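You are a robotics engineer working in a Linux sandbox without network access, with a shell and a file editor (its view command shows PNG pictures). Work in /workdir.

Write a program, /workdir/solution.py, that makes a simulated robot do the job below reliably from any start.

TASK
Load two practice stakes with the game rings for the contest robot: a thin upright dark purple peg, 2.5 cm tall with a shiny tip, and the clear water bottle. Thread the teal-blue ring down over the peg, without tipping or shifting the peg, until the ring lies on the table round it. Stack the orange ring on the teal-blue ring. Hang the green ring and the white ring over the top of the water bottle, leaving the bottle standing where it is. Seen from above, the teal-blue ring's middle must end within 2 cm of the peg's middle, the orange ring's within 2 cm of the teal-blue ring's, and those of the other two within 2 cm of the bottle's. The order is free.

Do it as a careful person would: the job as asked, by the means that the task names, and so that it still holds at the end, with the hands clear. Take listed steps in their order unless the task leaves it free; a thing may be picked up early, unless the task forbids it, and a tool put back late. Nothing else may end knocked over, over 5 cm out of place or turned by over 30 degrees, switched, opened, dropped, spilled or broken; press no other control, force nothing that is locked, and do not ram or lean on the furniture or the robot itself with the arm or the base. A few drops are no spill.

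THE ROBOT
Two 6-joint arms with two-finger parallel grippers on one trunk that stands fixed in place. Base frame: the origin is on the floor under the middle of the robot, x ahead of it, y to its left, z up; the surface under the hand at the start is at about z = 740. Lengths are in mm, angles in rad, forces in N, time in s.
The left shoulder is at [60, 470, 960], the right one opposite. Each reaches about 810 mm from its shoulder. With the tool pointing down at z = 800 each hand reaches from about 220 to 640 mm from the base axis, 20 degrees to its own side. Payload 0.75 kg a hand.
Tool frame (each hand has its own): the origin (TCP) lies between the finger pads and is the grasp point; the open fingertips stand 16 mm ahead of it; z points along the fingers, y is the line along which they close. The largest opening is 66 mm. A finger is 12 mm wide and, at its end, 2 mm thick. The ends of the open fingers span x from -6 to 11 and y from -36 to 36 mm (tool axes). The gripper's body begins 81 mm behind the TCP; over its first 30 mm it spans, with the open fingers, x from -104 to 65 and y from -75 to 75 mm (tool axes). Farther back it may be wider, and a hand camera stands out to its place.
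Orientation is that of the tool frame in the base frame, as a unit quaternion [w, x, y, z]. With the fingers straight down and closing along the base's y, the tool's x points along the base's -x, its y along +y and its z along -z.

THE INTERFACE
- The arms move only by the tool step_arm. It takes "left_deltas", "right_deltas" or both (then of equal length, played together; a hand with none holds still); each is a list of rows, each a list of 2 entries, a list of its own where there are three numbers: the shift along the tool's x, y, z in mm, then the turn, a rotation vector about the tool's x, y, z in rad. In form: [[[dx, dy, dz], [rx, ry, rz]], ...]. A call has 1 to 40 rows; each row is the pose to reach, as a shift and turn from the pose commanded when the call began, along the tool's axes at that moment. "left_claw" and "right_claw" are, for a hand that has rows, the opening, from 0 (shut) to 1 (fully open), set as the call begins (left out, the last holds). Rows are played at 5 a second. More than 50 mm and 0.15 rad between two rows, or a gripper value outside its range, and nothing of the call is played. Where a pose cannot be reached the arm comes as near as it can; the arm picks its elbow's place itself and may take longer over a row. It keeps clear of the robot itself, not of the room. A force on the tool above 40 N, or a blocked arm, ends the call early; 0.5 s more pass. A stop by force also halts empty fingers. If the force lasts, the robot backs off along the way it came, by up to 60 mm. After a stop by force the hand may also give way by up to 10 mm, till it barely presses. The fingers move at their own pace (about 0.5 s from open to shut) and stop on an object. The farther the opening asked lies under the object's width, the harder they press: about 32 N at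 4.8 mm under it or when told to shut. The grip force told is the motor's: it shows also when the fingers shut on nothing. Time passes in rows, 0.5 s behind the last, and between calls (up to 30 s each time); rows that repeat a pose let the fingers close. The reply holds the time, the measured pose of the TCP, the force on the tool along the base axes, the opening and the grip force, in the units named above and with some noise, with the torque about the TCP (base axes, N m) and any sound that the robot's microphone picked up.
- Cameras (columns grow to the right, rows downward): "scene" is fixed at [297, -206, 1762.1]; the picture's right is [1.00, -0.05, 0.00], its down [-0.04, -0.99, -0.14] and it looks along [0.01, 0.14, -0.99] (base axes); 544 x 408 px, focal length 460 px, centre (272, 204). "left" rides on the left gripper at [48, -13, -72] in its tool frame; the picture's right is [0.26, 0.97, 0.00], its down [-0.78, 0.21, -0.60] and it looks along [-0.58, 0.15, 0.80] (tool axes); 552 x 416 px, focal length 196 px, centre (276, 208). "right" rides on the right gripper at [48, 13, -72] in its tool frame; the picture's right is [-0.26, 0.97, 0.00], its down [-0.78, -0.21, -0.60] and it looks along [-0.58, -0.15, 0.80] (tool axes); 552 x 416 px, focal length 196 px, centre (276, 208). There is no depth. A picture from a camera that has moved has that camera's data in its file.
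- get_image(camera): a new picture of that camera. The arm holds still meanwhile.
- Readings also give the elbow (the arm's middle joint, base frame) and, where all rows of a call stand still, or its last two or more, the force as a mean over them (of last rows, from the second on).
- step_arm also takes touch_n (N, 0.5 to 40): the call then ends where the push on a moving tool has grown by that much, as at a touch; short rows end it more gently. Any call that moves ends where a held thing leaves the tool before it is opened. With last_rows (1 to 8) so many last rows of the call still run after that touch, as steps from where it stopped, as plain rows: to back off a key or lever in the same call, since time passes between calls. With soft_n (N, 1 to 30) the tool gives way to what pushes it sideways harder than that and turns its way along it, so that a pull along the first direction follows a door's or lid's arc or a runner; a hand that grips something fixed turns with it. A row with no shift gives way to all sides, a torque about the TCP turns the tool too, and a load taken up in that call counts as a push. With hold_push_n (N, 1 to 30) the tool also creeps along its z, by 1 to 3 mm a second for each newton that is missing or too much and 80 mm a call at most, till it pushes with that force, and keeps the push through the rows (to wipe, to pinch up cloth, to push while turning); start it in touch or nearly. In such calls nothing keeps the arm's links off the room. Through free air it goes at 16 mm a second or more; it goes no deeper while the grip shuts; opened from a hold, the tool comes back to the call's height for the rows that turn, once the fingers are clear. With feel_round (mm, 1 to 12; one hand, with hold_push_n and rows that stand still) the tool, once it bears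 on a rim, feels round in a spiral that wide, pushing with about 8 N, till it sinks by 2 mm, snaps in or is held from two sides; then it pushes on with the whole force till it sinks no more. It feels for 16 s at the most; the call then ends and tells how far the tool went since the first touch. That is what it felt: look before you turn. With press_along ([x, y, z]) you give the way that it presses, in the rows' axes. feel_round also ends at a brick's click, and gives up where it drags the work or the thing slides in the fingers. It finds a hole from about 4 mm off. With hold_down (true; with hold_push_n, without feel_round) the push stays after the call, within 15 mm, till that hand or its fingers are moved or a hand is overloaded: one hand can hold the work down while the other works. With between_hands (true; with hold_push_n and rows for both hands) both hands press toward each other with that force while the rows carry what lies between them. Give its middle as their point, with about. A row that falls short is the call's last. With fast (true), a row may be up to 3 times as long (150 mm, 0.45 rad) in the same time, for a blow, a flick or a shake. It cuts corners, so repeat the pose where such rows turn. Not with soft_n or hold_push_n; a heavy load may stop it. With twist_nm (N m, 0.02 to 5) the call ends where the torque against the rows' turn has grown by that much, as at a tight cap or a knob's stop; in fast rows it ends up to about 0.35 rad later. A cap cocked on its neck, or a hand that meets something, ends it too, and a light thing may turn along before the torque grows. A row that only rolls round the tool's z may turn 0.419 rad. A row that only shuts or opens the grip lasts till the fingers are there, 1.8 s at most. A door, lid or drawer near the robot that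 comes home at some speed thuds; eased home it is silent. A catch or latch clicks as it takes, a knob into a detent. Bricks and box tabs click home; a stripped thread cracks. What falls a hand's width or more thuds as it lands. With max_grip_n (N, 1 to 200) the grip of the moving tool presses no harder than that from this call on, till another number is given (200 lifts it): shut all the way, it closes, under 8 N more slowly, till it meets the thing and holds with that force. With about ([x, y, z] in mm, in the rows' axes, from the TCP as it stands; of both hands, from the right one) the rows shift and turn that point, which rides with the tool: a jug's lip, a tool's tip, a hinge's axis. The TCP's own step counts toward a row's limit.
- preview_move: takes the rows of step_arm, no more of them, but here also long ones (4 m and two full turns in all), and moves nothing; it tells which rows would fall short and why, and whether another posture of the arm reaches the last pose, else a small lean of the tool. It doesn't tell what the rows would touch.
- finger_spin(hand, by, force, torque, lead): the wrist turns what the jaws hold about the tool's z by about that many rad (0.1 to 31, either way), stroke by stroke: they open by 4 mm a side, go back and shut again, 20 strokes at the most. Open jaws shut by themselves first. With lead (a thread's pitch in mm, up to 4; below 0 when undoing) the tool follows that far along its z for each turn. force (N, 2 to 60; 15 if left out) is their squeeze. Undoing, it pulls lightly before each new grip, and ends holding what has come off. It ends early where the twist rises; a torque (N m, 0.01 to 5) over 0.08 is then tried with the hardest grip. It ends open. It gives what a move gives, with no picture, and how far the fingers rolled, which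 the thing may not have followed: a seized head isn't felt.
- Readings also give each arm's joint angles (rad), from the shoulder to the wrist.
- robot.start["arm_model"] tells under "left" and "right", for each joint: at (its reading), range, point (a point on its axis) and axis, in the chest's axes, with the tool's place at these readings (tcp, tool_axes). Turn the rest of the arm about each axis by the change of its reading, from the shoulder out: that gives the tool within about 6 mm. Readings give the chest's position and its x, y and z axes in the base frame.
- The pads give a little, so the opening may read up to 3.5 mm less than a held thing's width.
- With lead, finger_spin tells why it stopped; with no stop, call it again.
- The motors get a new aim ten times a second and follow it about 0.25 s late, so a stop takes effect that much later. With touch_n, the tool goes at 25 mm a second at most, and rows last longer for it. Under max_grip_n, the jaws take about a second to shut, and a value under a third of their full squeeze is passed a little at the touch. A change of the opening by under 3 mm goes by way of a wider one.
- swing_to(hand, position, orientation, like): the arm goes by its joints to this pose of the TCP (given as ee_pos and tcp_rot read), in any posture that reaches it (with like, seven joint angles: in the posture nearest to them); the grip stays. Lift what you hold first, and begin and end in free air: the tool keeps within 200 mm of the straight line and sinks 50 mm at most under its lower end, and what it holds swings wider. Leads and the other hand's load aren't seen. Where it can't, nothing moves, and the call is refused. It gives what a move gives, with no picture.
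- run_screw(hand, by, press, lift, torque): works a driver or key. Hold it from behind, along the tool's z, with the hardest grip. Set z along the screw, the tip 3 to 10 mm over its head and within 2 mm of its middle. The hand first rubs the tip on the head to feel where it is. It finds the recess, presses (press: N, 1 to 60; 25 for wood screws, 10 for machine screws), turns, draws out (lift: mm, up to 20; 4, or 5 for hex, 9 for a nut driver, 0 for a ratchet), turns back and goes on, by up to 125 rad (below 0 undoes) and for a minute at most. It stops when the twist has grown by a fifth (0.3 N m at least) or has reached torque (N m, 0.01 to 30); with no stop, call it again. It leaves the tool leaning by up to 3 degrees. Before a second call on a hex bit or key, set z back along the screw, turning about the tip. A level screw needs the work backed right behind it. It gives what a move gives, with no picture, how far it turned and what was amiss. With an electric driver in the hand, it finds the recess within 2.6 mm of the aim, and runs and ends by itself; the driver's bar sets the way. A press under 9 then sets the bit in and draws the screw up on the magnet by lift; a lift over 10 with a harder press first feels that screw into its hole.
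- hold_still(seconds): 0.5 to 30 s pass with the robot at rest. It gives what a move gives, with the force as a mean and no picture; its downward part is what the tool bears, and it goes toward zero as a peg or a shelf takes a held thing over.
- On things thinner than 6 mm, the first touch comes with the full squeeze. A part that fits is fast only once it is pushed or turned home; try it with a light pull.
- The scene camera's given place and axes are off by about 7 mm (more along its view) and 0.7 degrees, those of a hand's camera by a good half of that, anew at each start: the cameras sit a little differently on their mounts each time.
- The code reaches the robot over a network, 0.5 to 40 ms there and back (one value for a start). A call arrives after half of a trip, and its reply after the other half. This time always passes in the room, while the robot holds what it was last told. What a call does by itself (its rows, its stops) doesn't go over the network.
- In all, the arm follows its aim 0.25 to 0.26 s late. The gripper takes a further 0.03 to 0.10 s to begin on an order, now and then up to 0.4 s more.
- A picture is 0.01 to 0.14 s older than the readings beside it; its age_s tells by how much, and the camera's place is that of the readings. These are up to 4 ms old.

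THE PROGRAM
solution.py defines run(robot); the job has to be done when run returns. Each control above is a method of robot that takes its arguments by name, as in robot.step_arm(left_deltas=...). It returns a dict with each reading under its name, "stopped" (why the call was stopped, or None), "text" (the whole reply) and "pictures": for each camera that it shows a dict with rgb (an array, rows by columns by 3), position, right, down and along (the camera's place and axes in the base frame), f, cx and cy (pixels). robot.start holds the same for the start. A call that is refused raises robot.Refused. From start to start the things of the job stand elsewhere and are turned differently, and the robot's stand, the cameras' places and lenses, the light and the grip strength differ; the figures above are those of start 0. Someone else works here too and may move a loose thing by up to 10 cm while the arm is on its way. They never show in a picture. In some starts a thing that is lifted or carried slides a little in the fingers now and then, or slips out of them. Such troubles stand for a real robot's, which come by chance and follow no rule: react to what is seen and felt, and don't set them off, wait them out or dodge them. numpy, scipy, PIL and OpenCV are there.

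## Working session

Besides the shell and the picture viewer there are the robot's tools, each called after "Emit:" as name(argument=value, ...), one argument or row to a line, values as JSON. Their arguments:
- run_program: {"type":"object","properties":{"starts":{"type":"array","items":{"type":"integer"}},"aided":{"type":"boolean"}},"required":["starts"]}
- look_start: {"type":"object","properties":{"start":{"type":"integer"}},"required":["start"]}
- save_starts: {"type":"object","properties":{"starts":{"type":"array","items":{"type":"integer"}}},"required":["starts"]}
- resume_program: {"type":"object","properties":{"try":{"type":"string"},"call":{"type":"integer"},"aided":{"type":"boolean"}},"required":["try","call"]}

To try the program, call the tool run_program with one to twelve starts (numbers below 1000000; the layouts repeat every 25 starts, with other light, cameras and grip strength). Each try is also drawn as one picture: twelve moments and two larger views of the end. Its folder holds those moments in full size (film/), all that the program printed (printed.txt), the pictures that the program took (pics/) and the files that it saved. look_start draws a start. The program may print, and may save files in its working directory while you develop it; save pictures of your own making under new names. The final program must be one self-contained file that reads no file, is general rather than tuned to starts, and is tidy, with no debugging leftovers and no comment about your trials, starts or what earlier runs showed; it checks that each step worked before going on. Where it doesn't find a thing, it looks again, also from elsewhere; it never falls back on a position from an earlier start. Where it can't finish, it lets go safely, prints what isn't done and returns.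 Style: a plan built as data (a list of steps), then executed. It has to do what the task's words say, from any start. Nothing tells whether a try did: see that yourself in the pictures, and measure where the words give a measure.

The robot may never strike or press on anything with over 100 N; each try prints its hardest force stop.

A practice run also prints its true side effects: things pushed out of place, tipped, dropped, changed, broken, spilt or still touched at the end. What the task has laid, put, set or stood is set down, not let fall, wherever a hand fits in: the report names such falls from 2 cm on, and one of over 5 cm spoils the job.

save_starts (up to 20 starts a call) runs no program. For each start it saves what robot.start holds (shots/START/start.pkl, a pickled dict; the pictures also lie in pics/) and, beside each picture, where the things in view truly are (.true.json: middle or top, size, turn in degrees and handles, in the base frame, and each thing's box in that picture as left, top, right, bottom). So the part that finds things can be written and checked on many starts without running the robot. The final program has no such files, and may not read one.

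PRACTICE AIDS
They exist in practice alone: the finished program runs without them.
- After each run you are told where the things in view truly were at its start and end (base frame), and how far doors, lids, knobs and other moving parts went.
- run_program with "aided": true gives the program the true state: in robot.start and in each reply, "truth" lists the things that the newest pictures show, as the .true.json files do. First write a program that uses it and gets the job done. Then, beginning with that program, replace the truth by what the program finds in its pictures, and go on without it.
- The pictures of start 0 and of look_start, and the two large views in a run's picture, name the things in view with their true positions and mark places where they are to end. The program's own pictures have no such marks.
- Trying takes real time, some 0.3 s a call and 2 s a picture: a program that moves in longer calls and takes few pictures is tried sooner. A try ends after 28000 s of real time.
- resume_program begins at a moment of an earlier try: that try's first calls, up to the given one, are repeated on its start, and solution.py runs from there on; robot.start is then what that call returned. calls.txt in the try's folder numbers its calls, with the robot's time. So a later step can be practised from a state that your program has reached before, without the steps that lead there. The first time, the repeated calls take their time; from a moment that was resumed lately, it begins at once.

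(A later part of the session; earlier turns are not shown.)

View /workdir/runs/017_start75412/film.png

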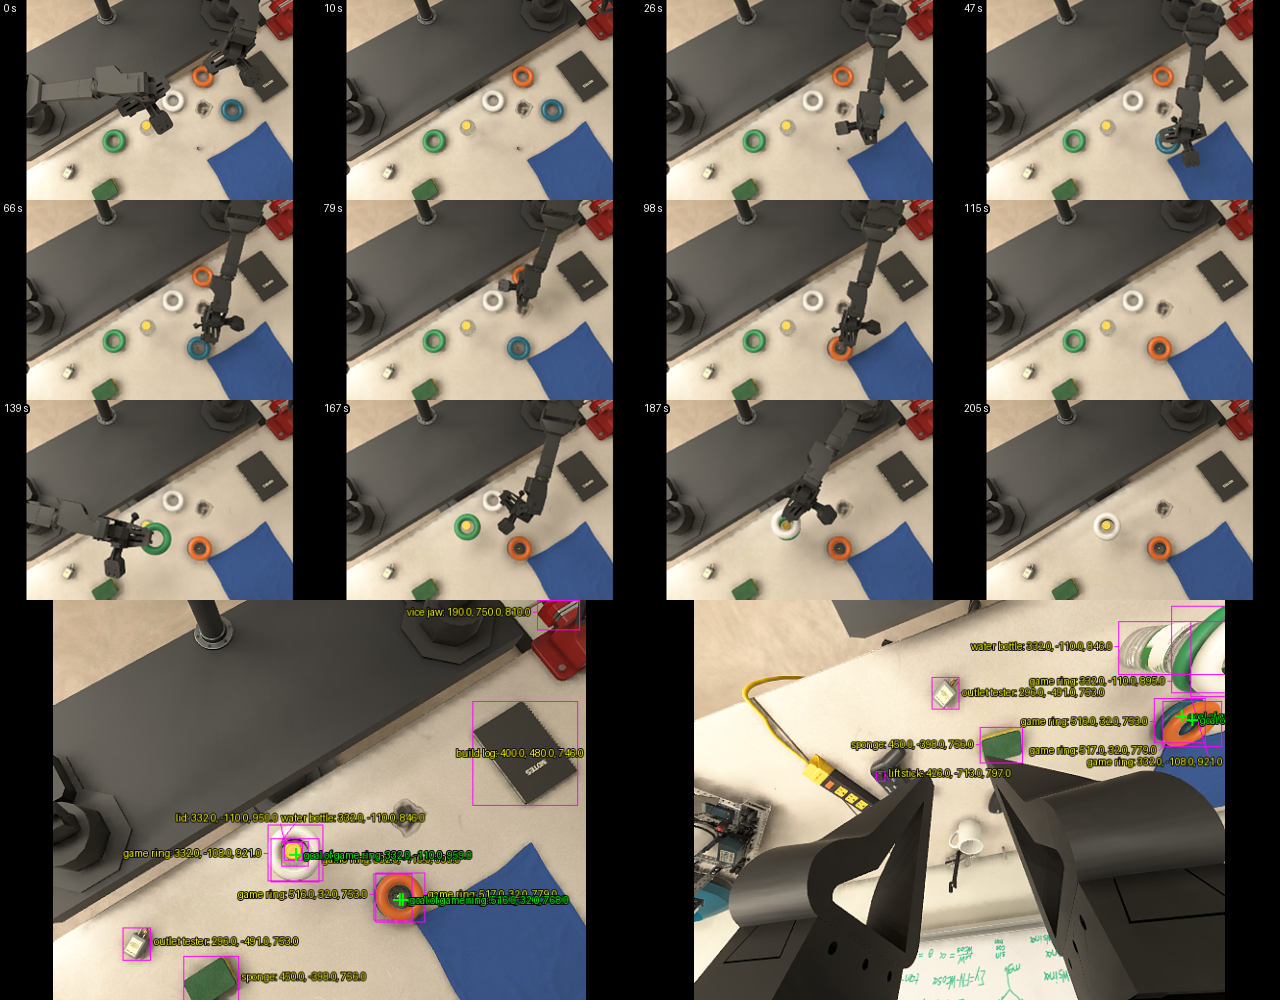

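Emit:
run_program(
  starts=[263220,374321,485422,596523,607624,718700,829801,930902,941003,952104],
)

```text
start 263220: the program ran to its end; ended at 197 s after 111 calls; force stops 0; side effects: none; picture: runs/018_start263220/film.png
truly, at the start (base frame, mm): game ring middle [467.0, 349.0, 753.0], turned 36.0 degrees; side table top [560.0, 70.0, 740.0], turned -90.0 degrees; game ring middle [309.0, 241.0, 753.0], turned -89.0 degrees; game ring middle [261.0, -321.0, 753.0], turned 105.0 degrees; water bottle middle [546.0, -268.0, 846.0], turned -105.0 degrees; game ring middle [312.0, -165.0, 753.0], turned 86.0 degrees; stepped spacer stack middle [434.0, 84.0, 752.0], turned -90.0 degrees; lid middle [546.0, -268.0, 950.0], turned -105.0 degrees
truly, at the end (base frame, mm): game ring middle [434.0, 82.0, 753.0], turned 147.0 degrees; side table top [560.0, 70.0, 740.0], turned -90.0 degrees; game ring middle [434.0, 81.0, 779.0], turned 71.0 degrees; game ring middle [546.0, -268.0, 895.0], turned -90.0 degrees; water bottle middle [546.0, -268.0, 846.0], turned -105.0 degrees; game ring middle [544.0, -269.0, 921.0], turned -124.0 degrees; stepped spacer stack middle [434.0, 84.0, 752.0], turned -90.0 degrees; lid middle [546.0, -268.0, 950.0], turned -105.0 degrees; outlet tester middle [296.0, -441.0, 753.0], turned -60.0 degrees; sponge middle [450.0, -462.0, 756.0]; lift stick middle [426.0, -663.0, 797.0], turned to -0.0 degrees (shut -24.0, open 24.0); build log middle [400.0, 530.0, 746.0], turned -90.0 degrees; drive stick middle [518.0, -647.0, 797.0], turned to 0.0 degrees (shut -24.0, open 24.0)
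truly, parts that move: lift stick turns from -24 (shut) to 24 (open) degrees: -0 at the start, -0 to -0 on the way, -0 at the end; drive stick turns from -24 (shut) to 24 (open) degrees: 0 at the start, 0 to 0 on the way, 0 at the end; surface cleaner trigger turns from 0 (shut) to 20 (open) degrees: -0 at the start, -0 to -0 on the way, -0 at the end; desk lamp switch slides from 0 (shut) to 2 (open) mm: -0 at the start, -0 to -0 on the way, -0 at the end
All four rings are on their stakes.

start 374321: the program ran to its end; ended at 181 s after 110 calls; force stops 0; side effects: none; picture: runs/018_start374321/film.png
truly, at the start (base frame, mm): game ring middle [482.0, 313.0, 753.0], turned 95.0 degrees; side table top [610.0, 70.0, 740.0], turned -90.0 degrees; game ring middle [308.0, 344.0, 753.0], turned 20.0 degrees; game ring middle [442.0, -143.0, 753.0], turned 141.0 degrees; water bottle middle [469.0, 15.0, 846.0], turned -179.0 degrees; game ring middle [301.0, 74.0, 753.0], turned -83.0 degrees; stepped spacer stack middle [450.0, 194.0, 752.0], turned -90.0 degrees; lid middle [469.0, 15.0, 950.0], turned -180.0 degrees; build log middle [450.0, 530.0, 746.0], turned -90.0 degrees
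truly, at the end (base frame, mm): game ring middle [451.0, 192.0, 753.0], turned -155.0 degrees; side table top [610.0, 70.0, 740.0], turned -90.0 degrees; game ring middle [451.0, 192.0, 779.0], turned 81.0 degrees; game ring middle [469.0, 15.0, 897.0], turned 61.0 degrees; water bottle middle [469.0, 15.0, 846.0], turned -179.0 degrees; game ring middle [468.0, 13.0, 923.0], turned -102.0 degrees; stepped spacer stack middle [450.0, 194.0, 752.0], turned -90.0 degrees; outlet tester middle [346.0, -441.0, 753.0], turned -60.0 degrees; build log middle [450.0, 530.0, 746.0], turned -90.0 degrees
truly, parts that move: lift stick turns from -24 (shut) to 24 (open) degrees: -0 at the start, -0 to -0 on the way, -0 at the end; desk lamp switch slides from 0 (shut) to 2 (open) mm: -0 at the start, -0 to -0 on the way, -0 at the end; surface cleaner trigger turns from 0 (shut) to 20 (open) degrees: -0 at the start, -0 to -0 on the way, -0 at the end
All four rings are on their stakes.

start 485422: the program ran to its end; ended at 197 s after 110 calls; force stops 0; side effects: none; picture: runs/018_start485422/film.png
truly, at the start (base frame, mm): game ring middle [504.0, 289.0, 753.0], turned 87.0 degrees; side table top [610.0, 20.0, 740.0], turned -90.0 degrees; game ring middle [329.0, 195.0, 753.0], turned -68.0 degrees; game ring middle [415.0, -224.0, 753.0], turned 16.0 degrees; water bottle middle [541.0, -45.0, 846.0], turned 174.0 degrees; game ring middle [345.0, -42.0, 753.0], turned -70.0 degrees; stepped spacer stack middle [501.0, 94.0, 752.0], turned -90.0 degrees; lid middle [541.0, -45.0, 950.0], turned 174.0 degrees
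truly, at the end (base frame, mm): game ring middle [504.0, 93.0, 753.0], turned -50.0 degrees; side table top [610.0, 20.0, 740.0], turned -90.0 degrees; game ring middle [507.0, 94.0, 779.0], turned 120.0 degrees; game ring middle [541.0, -45.0, 895.0], turned -111.0 degrees; water bottle middle [541.0, -45.0, 846.0], turned 174.0 degrees; game ring middle [539.0, -46.0, 921.0], turned -135.0 degrees; stepped spacer stack middle [501.0, 94.0, 752.0], turned -90.0 degrees; outlet tester middle [346.0, -491.0, 753.0], turned -60.0 degrees; build log middle [450.0, 480.0, 746.0], turned -90.0 degrees; vice jaw middle [240.0, 750.0, 810.0], slid to 0.0 (shut 0.0, open 80.0); sponge middle [500.0, -382.0, 756.0]
truly, parts that move: vice jaw slides from 0 (shut) to 80 (open) mm: 0 at the start, 0 to 0 on the way, 0 at the end; desk lamp switch slides from 0 (shut) to 2 (open) mm: -0 at the start, -0 to -0 on the way, -0 at the end; surface cleaner trigger turns from 0 (shut) to 20 (open) degrees: -0 at the start, -0 to -0 on the way, -0 at the end
All four rings are on their stakes.

start 596523: the program ran to its end; ended at 206 s after 111 calls; force stops 0; side effects: none; picture: runs/018_start596523/film.png
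truly, at the start (base frame, mm): game ring middle [497.0, 249.0, 753.0], turned 3.0 degrees; side table top [610.0, 20.0, 740.0], turned -90.0 degrees; game ring middle [352.0, 43.0, 753.0], turned -103.0 degrees; game ring middle [450.0, -341.0, 753.0], turned 91.0 degrees; water bottle middle [527.0, -170.0, 846.0], turned 139.0 degrees; game ring middle [340.0, -113.0, 753.0], turned -169.0 degrees; stepped spacer stack middle [539.0, 35.0, 752.0], turned -90.0 degrees; lid middle [527.0, -170.0, 950.0], turned 139.0 degrees
truly, at the end (base frame, mm): game ring middle [542.0, 36.0, 753.0], turned -116.0 degrees; side table top [610.0, 20.0, 740.0], turned -90.0 degrees; game ring middle [543.0, 37.0, 779.0], turned 7.0 degrees; game ring middle [527.0, -170.0, 897.0], turned -35.0 degrees; water bottle middle [527.0, -170.0, 846.0], turned 139.0 degrees; game ring middle [525.0, -171.0, 923.0], turned -48.0 degrees; stepped spacer stack middle [539.0, 35.0, 752.0], turned -90.0 degrees; outlet tester middle [346.0, -491.0, 753.0], turned -60.0 degrees; sponge middle [467.0, -470.0, 756.0]; build log middle [450.0, 480.0, 746.0], turned -90.0 degrees; lid middle [527.0, -170.0, 950.0], turned 139.0 degrees
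truly, parts that move: vice jaw slides from 0 (shut) to 80 (open) mm: 0 at the start, 0 to 0 on the way, 0 at the end; surface cleaner trigger turns from 0 (shut) to 20 (open) degrees: -0 at the start, -0 to -0 on the way, -0 at the end; desk lamp switch slides from 0 (shut) to 2 (open) mm: -0 at the start, -0 to -0 on the way, -0 at the end; drive stick turns from -24 (shut) to 24 (open) degrees: 0 at the start, 0 to 0 on the way, 0 at the end; lift stick turns from -24 (shut) to 24 (open) degrees: -0 at the start, -0 to -0 on the way, -0 at the end
All four rings are on their stakes.

start 607624: the program ran to its end; ended at 191 s after 111 calls; force stops 0; side effects: none; picture: runs/018_start607624/film.png
truly, at the start (base frame, mm): game ring middle [488.0, 249.0, 753.0], turned 101.0 degrees; side table top [560.0, 70.0, 740.0], turned -90.0 degrees; game ring middle [257.0, 204.0, 753.0], turned 68.0 degrees; game ring middle [345.0, -334.0, 753.0], turned -90.0 degrees; water bottle middle [452.0, -236.0, 846.0], turned -7.0 degrees; game ring middle [328.0, -178.0, 753.0], turned -105.0 degrees; stepped spacer stack middle [442.0, 154.0, 752.0], turned -90.0 degrees; lid middle [452.0, -236.0, 950.0], turned -7.0 degrees
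truly, at the end (base frame, mm): game ring middle [441.0, 151.0, 753.0], turned -40.0 degrees; side table top [560.0, 70.0, 740.0], turned -90.0 degrees; game ring middle [442.0, 153.0, 779.0], turned 8.0 degrees; game ring middle [452.0, -236.0, 897.0], turned 168.0 degrees; water bottle middle [452.0, -236.0, 846.0], turned -7.0 degrees; game ring middle [451.0, -237.0, 923.0], turned 46.0 degrees; stepped spacer stack middle [442.0, 154.0, 752.0], turned -90.0 degrees; lid middle [452.0, -236.0, 950.0], turned -7.0 degrees; outlet tester middle [296.0, -441.0, 753.0], turned -60.0 degrees; build log middle [400.0, 530.0, 746.0], turned -90.0 degrees; lift stick middle [426.0, -663.0, 797.0], turned to -0.0 degrees (shut -24.0, open 24.0); sponge middle [450.0, -476.0, 756.0]
truly, parts that move: lift stick turns from -24 (shut) to 24 (open) degrees: -0 at the start, -0 to -0 on the way, -0 at the end; drive stick turns from -24 (shut) to 24 (open) degrees: 0 at the start, 0 to 0 on the way, 0 at the end; desk lamp switch slides from 0 (shut) to 2 (open) mm: -0 at the start, -0 to -0 on the way, -0 at the end; surface cleaner trigger turns from 0 (shut) to 20 (open) degrees: -0 at the start, -0 to -0 on the way, -0 at the end
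All four rings are on their stakes.

start 718700: the program ran to its end; ended at 191 s after 110 calls; force stops 0; side effects: none; picture: runs/018_start718700/film.png
truly, at the start (base frame, mm): game ring middle [436.0, 226.0, 753.0], turned 7.0 degrees; game ring middle [262.0, 257.0, 753.0], turned -99.0 degrees; game ring middle [296.0, -331.0, 753.0], turned -67.0 degrees; water bottle middle [506.0, -6.0, 846.0], turned 116.0 degrees; game ring middle [328.0, -61.0, 753.0], turned 70.0 degrees; stepped spacer stack middle [343.0, 112.0, 752.0], turned -90.0 degrees; lid middle [506.0, -6.0, 950.0], turned 116.0 degrees
truly, at the end (base frame, mm): game ring middle [342.0, 109.0, 753.0], turned 27.0 degrees; game ring middle [341.0, 110.0, 779.0], turned -19.0 degrees; game ring middle [506.0, -6.0, 895.0], turned 132.0 degrees; water bottle middle [506.0, -6.0, 846.0], turned 116.0 degrees; game ring middle [504.0, -4.0, 921.0], turned 89.0 degrees; stepped spacer stack middle [343.0, 112.0, 752.0], turned -90.0 degrees; outlet tester middle [296.0, -491.0, 753.0], turned -60.0 degrees; build log middle [400.0, 480.0, 746.0], turned -90.0 degrees; sponge middle [450.0, -389.0, 756.0]; lift stick middle [426.0, -713.0, 797.0], turned to -0.0 degrees (shut -24.0, open 24.0)
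truly, parts that move: vice jaw slides from 0 (shut) to 80 (open) mm: 0 at the start, 0 to 0 on the way, 0 at the end; lift stick turns from -24 (shut) to 24 (open) degrees: -0 at the start, -0 to -0 on the way, -0 at the end; desk lamp switch slides from 0 (shut) to 2 (open) mm: -0 at the start, -0 to -0 on the way, -0 at the end; surface cleaner trigger turns from 0 (shut) to 20 (open) degrees: -0 at the start, -0 to -0 on the way, -0 at the end
All four rings are on their stakes.

start 829801: the program ran to its end; ended at 202 s after 113 calls; force stops 0; side effects: none; picture: runs/018_start829801/film.png
truly, at the start (base frame, mm): game ring middle [393.0, 306.0, 753.0], turned -134.0 degrees; side table top [560.0, 20.0, 740.0], turned -90.0 degrees; game ring middle [312.0, 103.0, 753.0], turned 154.0 degrees; game ring middle [383.0, -273.0, 753.0], turned 69.0 degrees; water bottle middle [567.0, -284.0, 846.0], turned 134.0 degrees; game ring middle [328.0, -96.0, 753.0], turned 105.0 degrees; stepped spacer stack middle [517.0, -32.0, 752.0], turned -90.0 degrees; lid middle [567.0, -284.0, 950.0], turned 134.0 degrees
truly, at the end (base frame, mm): game ring middle [519.0, -33.0, 753.0], turned 26.0 degrees; side table top [560.0, 20.0, 740.0], turned -90.0 degrees; game ring middle [519.0, -32.0, 779.0], turned 128.0 degrees; game ring middle [567.0, -284.0, 895.0], turned -121.0 degrees; water bottle middle [567.0, -284.0, 846.0], turned 134.0 degrees; game ring middle [565.0, -284.0, 921.0], turned -40.0 degrees; stepped spacer stack middle [517.0, -32.0, 752.0], turned -90.0 degrees; lid middle [567.0, -284.0, 950.0], turned 134.0 degrees; outlet tester middle [296.0, -491.0, 753.0], turned -60.0 degrees; build log middle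 [400.0, 480.0, 746.0], turned -90.0 degrees; sponge middle [488.0, -470.0, 756.0]; lift stick middle [426.0, -713.0, 797.0], turned to -0.0 degrees (shut -24.0, open 24.0)
truly, parts that move: vice jaw slides from 0 (shut) to 80 (open) mm: 0 at the start, 0 to 0 on the way, 0 at the end; lift stick turns from -24 (shut) to 24 (open) degrees: -0 at the start, -0 to -0 on the way, -0 at the end; surface cleaner trigger turns from 0 (shut) to 20 (open) degrees: -0 at the start, -0 to -0 on the way, -0 at the end; drive stick turns from -24 (shut) to 24 (open) degrees: 0 at the start, 0 to 0 on the way, 0 at the end
All four rings are on their stakes.

start 930902: the program ran to its end; ended at 202 s after 115 calls; force stops 0; side effects: none; picture: runs/018_start930902/film.png
truly, at the start (base frame, mm): game ring middle [469.0, 300.0, 753.0], turned -85.0 degrees; side table top [560.0, 70.0, 740.0], turned -90.0 degrees; game ring middle [275.0, 266.0, 753.0], turned -50.0 degrees; game ring middle [276.0, -302.0, 753.0], turned -98.0 degrees; water bottle middle [601.0, -182.0, 846.0], turned 35.0 degrees; game ring middle [358.0, -103.0, 753.0], turned 5.0 degrees; stepped spacer stack middle [488.0, 78.0, 752.0], turned -90.0 degrees; lid middle [601.0, -182.0, 950.0], turned 35.0 degrees
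truly, at the end (base frame, mm): game ring middle [490.0, 78.0, 753.0], turned 115.0 degrees; side table top [560.0, 70.0, 740.0], turned -90.0 degrees; game ring middle [489.0, 77.0, 779.0], turned 131.0 degrees; game ring middle [601.0, -182.0, 896.0], turned 75.0 degrees; water bottle middle [601.0, -182.0, 846.0], turned 35.0 degrees; game ring middle [600.0, -184.0, 922.0], turned -153.0 degrees; stepped spacer stack middle [488.0, 78.0, 752.0], turned -90.0 degrees; outlet tester middle [296.0, -441.0, 753.0], turned -60.0 degrees; sponge middle [450.0, -450.0, 756.0]; lift stick middle [426.0, -663.0, 797.0], turned to -0.0 degrees (shut -24.0, open 24.0); build log middle [400.0, 530.0, 746.0], turned -90.0 degrees
truly, parts that move: lift stick turns from -24 (shut) to 24 (open) degrees: -0 at the start, -0 to -0 on the way, -0 at the end; drive stick turns from -24 (shut) to 24 (open) degrees: 0 at the start, 0 to 0 on the way, 0 at the end; surface cleaner trigger turns from 0 (shut) to 20 (open) degrees: -0 at the start, -0 to -0 on the way, -0 at the end; desk lamp switch slides from 0 (shut) to 2 (open) mm: -0 at the start, -0 to -0 on the way, -0 at the end
All four rings are on their stakes.

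start 941003: the program ran to its end; ended at 215 s after 116 calls; force stops 0; side effects: none; picture: runs/018_start941003/film.png
truly, at the start (base frame, mm): game ring middle [459.0, 184.0, 753.0], turned -69.0 degrees; side table top [560.0, 20.0, 740.0], turned -90.0 degrees; game ring middle [275.0, 126.0, 753.0], turned -153.0 degrees; game ring middle [291.0, -266.0, 753.0], turned -83.0 degrees; water bottle middle [606.0, -189.0, 846.0], turned 44.0 degrees; game ring middle [300.0, -61.0, 753.0], turned -30.0 degrees; stepped spacer stack middle [529.0, 81.0, 752.0], turned -90.0 degrees; lid middle [606.0, -189.0, 950.0], turned 44.0 degrees
truly, at the end (base frame, mm): game ring middle [529.0, 80.0, 753.0], turned -180.0 degrees; side table top [560.0, 20.0, 740.0], turned -90.0 degrees; game ring middle [530.0, 80.0, 779.0], turned 38.0 degrees; game ring middle [606.0, -189.0, 895.0], turned 59.0 degrees; water bottle middle [606.0, -189.0, 846.0], turned 44.0 degrees; game ring middle [605.0, -189.0, 921.0], turned 167.0 degrees; stepped spacer stack middle [529.0, 81.0, 752.0], turned -90.0 degrees; outlet tester middle [296.0, -491.0, 753.0], turned -60.0 degrees; build log middle [400.0, 480.0, 746.0], turned -90.0 degrees; sponge middle [490.0, -470.0, 756.0]; vice jaw middle [190.0, 750.0, 810.0], slid to 0.0 (shut 0.0, open 80.0); lift stick middle [426.0, -713.0, 797.0], turned to -0.0 degrees (shut -24.0, open 24.0)
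truly, parts that move: vice jaw slides from 0 (shut) to 80 (open) mm: 0 at the start, 0 to 0 on the way, 0 at the end; lift stick turns from -24 (shut) to 24 (open) degrees: -0 at the start, -0 to -0 on the way, -0 at the end; surface cleaner trigger turns from 0 (shut) to 20 (open) degrees: -0 at the start, -0 to -0 on the way, -0 at the end; desk lamp switch slides from 0 (shut) to 2 (open) mm: -0 at the start, -0 to -0 on the way, -0 at the end
All four rings are on their stakes.

start 952104: the program ran to its end; ended at 227 s after 118 calls; force stops 0; side effects: none; picture: runs/018_start952104/film.png
truly, at the start (base frame, mm): game ring middle [436.0, 132.0, 753.0], turned 4.0 degrees; side table top [560.0, 70.0, 740.0], turned -90.0 degrees; game ring middle [249.0, 229.0, 753.0], turned 172.0 degrees; game ring middle [292.0, -315.0, 753.0], turned 104.0 degrees; water bottle middle [485.0, -301.0, 846.0], turned -132.0 degrees; game ring middle [368.0, -150.0, 753.0], turned -73.0 degrees; stepped spacer stack middle [525.0, 142.0, 752.0], turned -90.0 degrees; lid middle [485.0, -301.0, 950.0], turned -132.0 degrees
truly, at the end (base frame, mm): game ring middle [531.0, 139.0, 753.0], turned -66.0 degrees; side table top [560.0, 70.0, 740.0], turned -90.0 degrees; game ring middle [525.0, 139.0, 779.0], turned -10.0 degrees; game ring middle [485.0, -301.0, 897.0], turned -96.0 degrees; water bottle middle [485.0, -301.0, 846.0], turned -132.0 degrees; game ring middle [482.0, -303.0, 923.0], turned 37.0 degrees; stepped spacer stack middle [525.0, 142.0, 752.0], turned -90.0 degrees; lid middle [485.0, -301.0, 950.0], turned -132.0 degrees; outlet tester middle [296.0, -441.0, 753.0], turned -60.0 degrees; lift stick middle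 [426.0, -663.0, 797.0], turned to -0.0 degrees (shut -24.0, open 24.0); sponge middle [450.0, -465.0, 756.0]; build log middle [400.0, 530.0, 746.0], turned -90.0 degrees
truly, parts that move: lift stick turns from -24 (shut) to 24 (open) degrees: -0 at the start, -0 to -0 on the way, -0 at the end; surface cleaner trigger turns from 0 (shut) to 20 (open) degrees: -0 at the start, -0 to -0 on the way, -0 at the end; desk lamp switch slides from 0 (shut) to 2 (open) mm: -0 at the start, -0 to -0 on the way, -0 at the end; drive stick turns from -24 (shut) to 24 (open) degrees: 0 at the start, 0 to 0 on the way, 0 at the end; conveyor button slides from 0 (shut) to 2 (open) mm: -0 at the start, -0 to -0 on the way, -0 at the end
All four rings are on their stakes.
```

```bash
cd /workdir && cmp solution.py runs/018_start952104/solution.py && cmp solution.py runs/017_start31008/solution.py && echo "same file as tested"; cat runs/017_*/printed.txt runs/018_*/printed.txt | sort | uniq -c; python3 - <<'E'
import cv2,glob,numpy as np
im=cv2.imread('/workdir/runs/017_start42109/film.png')[400:600,960:1280]
f=sorted(glob.glob('/workdir/runs/017_start42109/film/*.png')); print(f[-4:])
im=cv2.imread([x for x in f][-1]); print(im.shape)
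cv2.imwrite('/workdir/dev/h.png',cv2.resize(im,None,fx=1.6,fy=1.6,interpolation=cv2.INTER_CUBIC))
E
```

```text
same file as tested
     22 All four rings are on their stakes.
['/workdir/runs/017_start42109/film/08_140s.png', '/workdir/runs/017_start42109/film/09_171s.png', '/workdir/runs/017_start42109/film/10_192s.png', '/workdir/runs/017_start42109/film/11_203s.png']
(400, 640, 3)
```

View /workdir/dev/h.png

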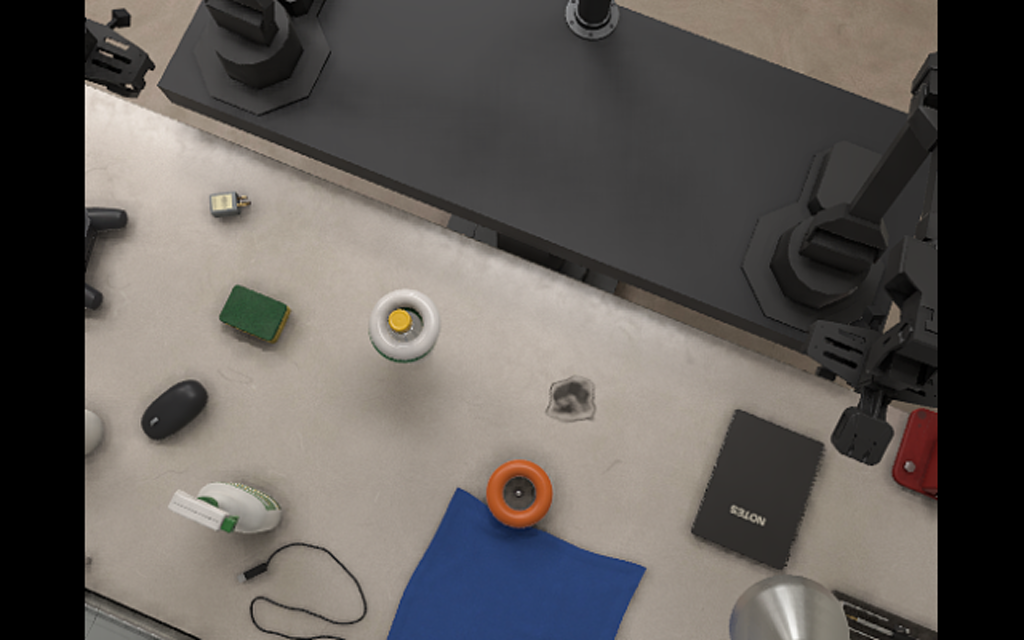

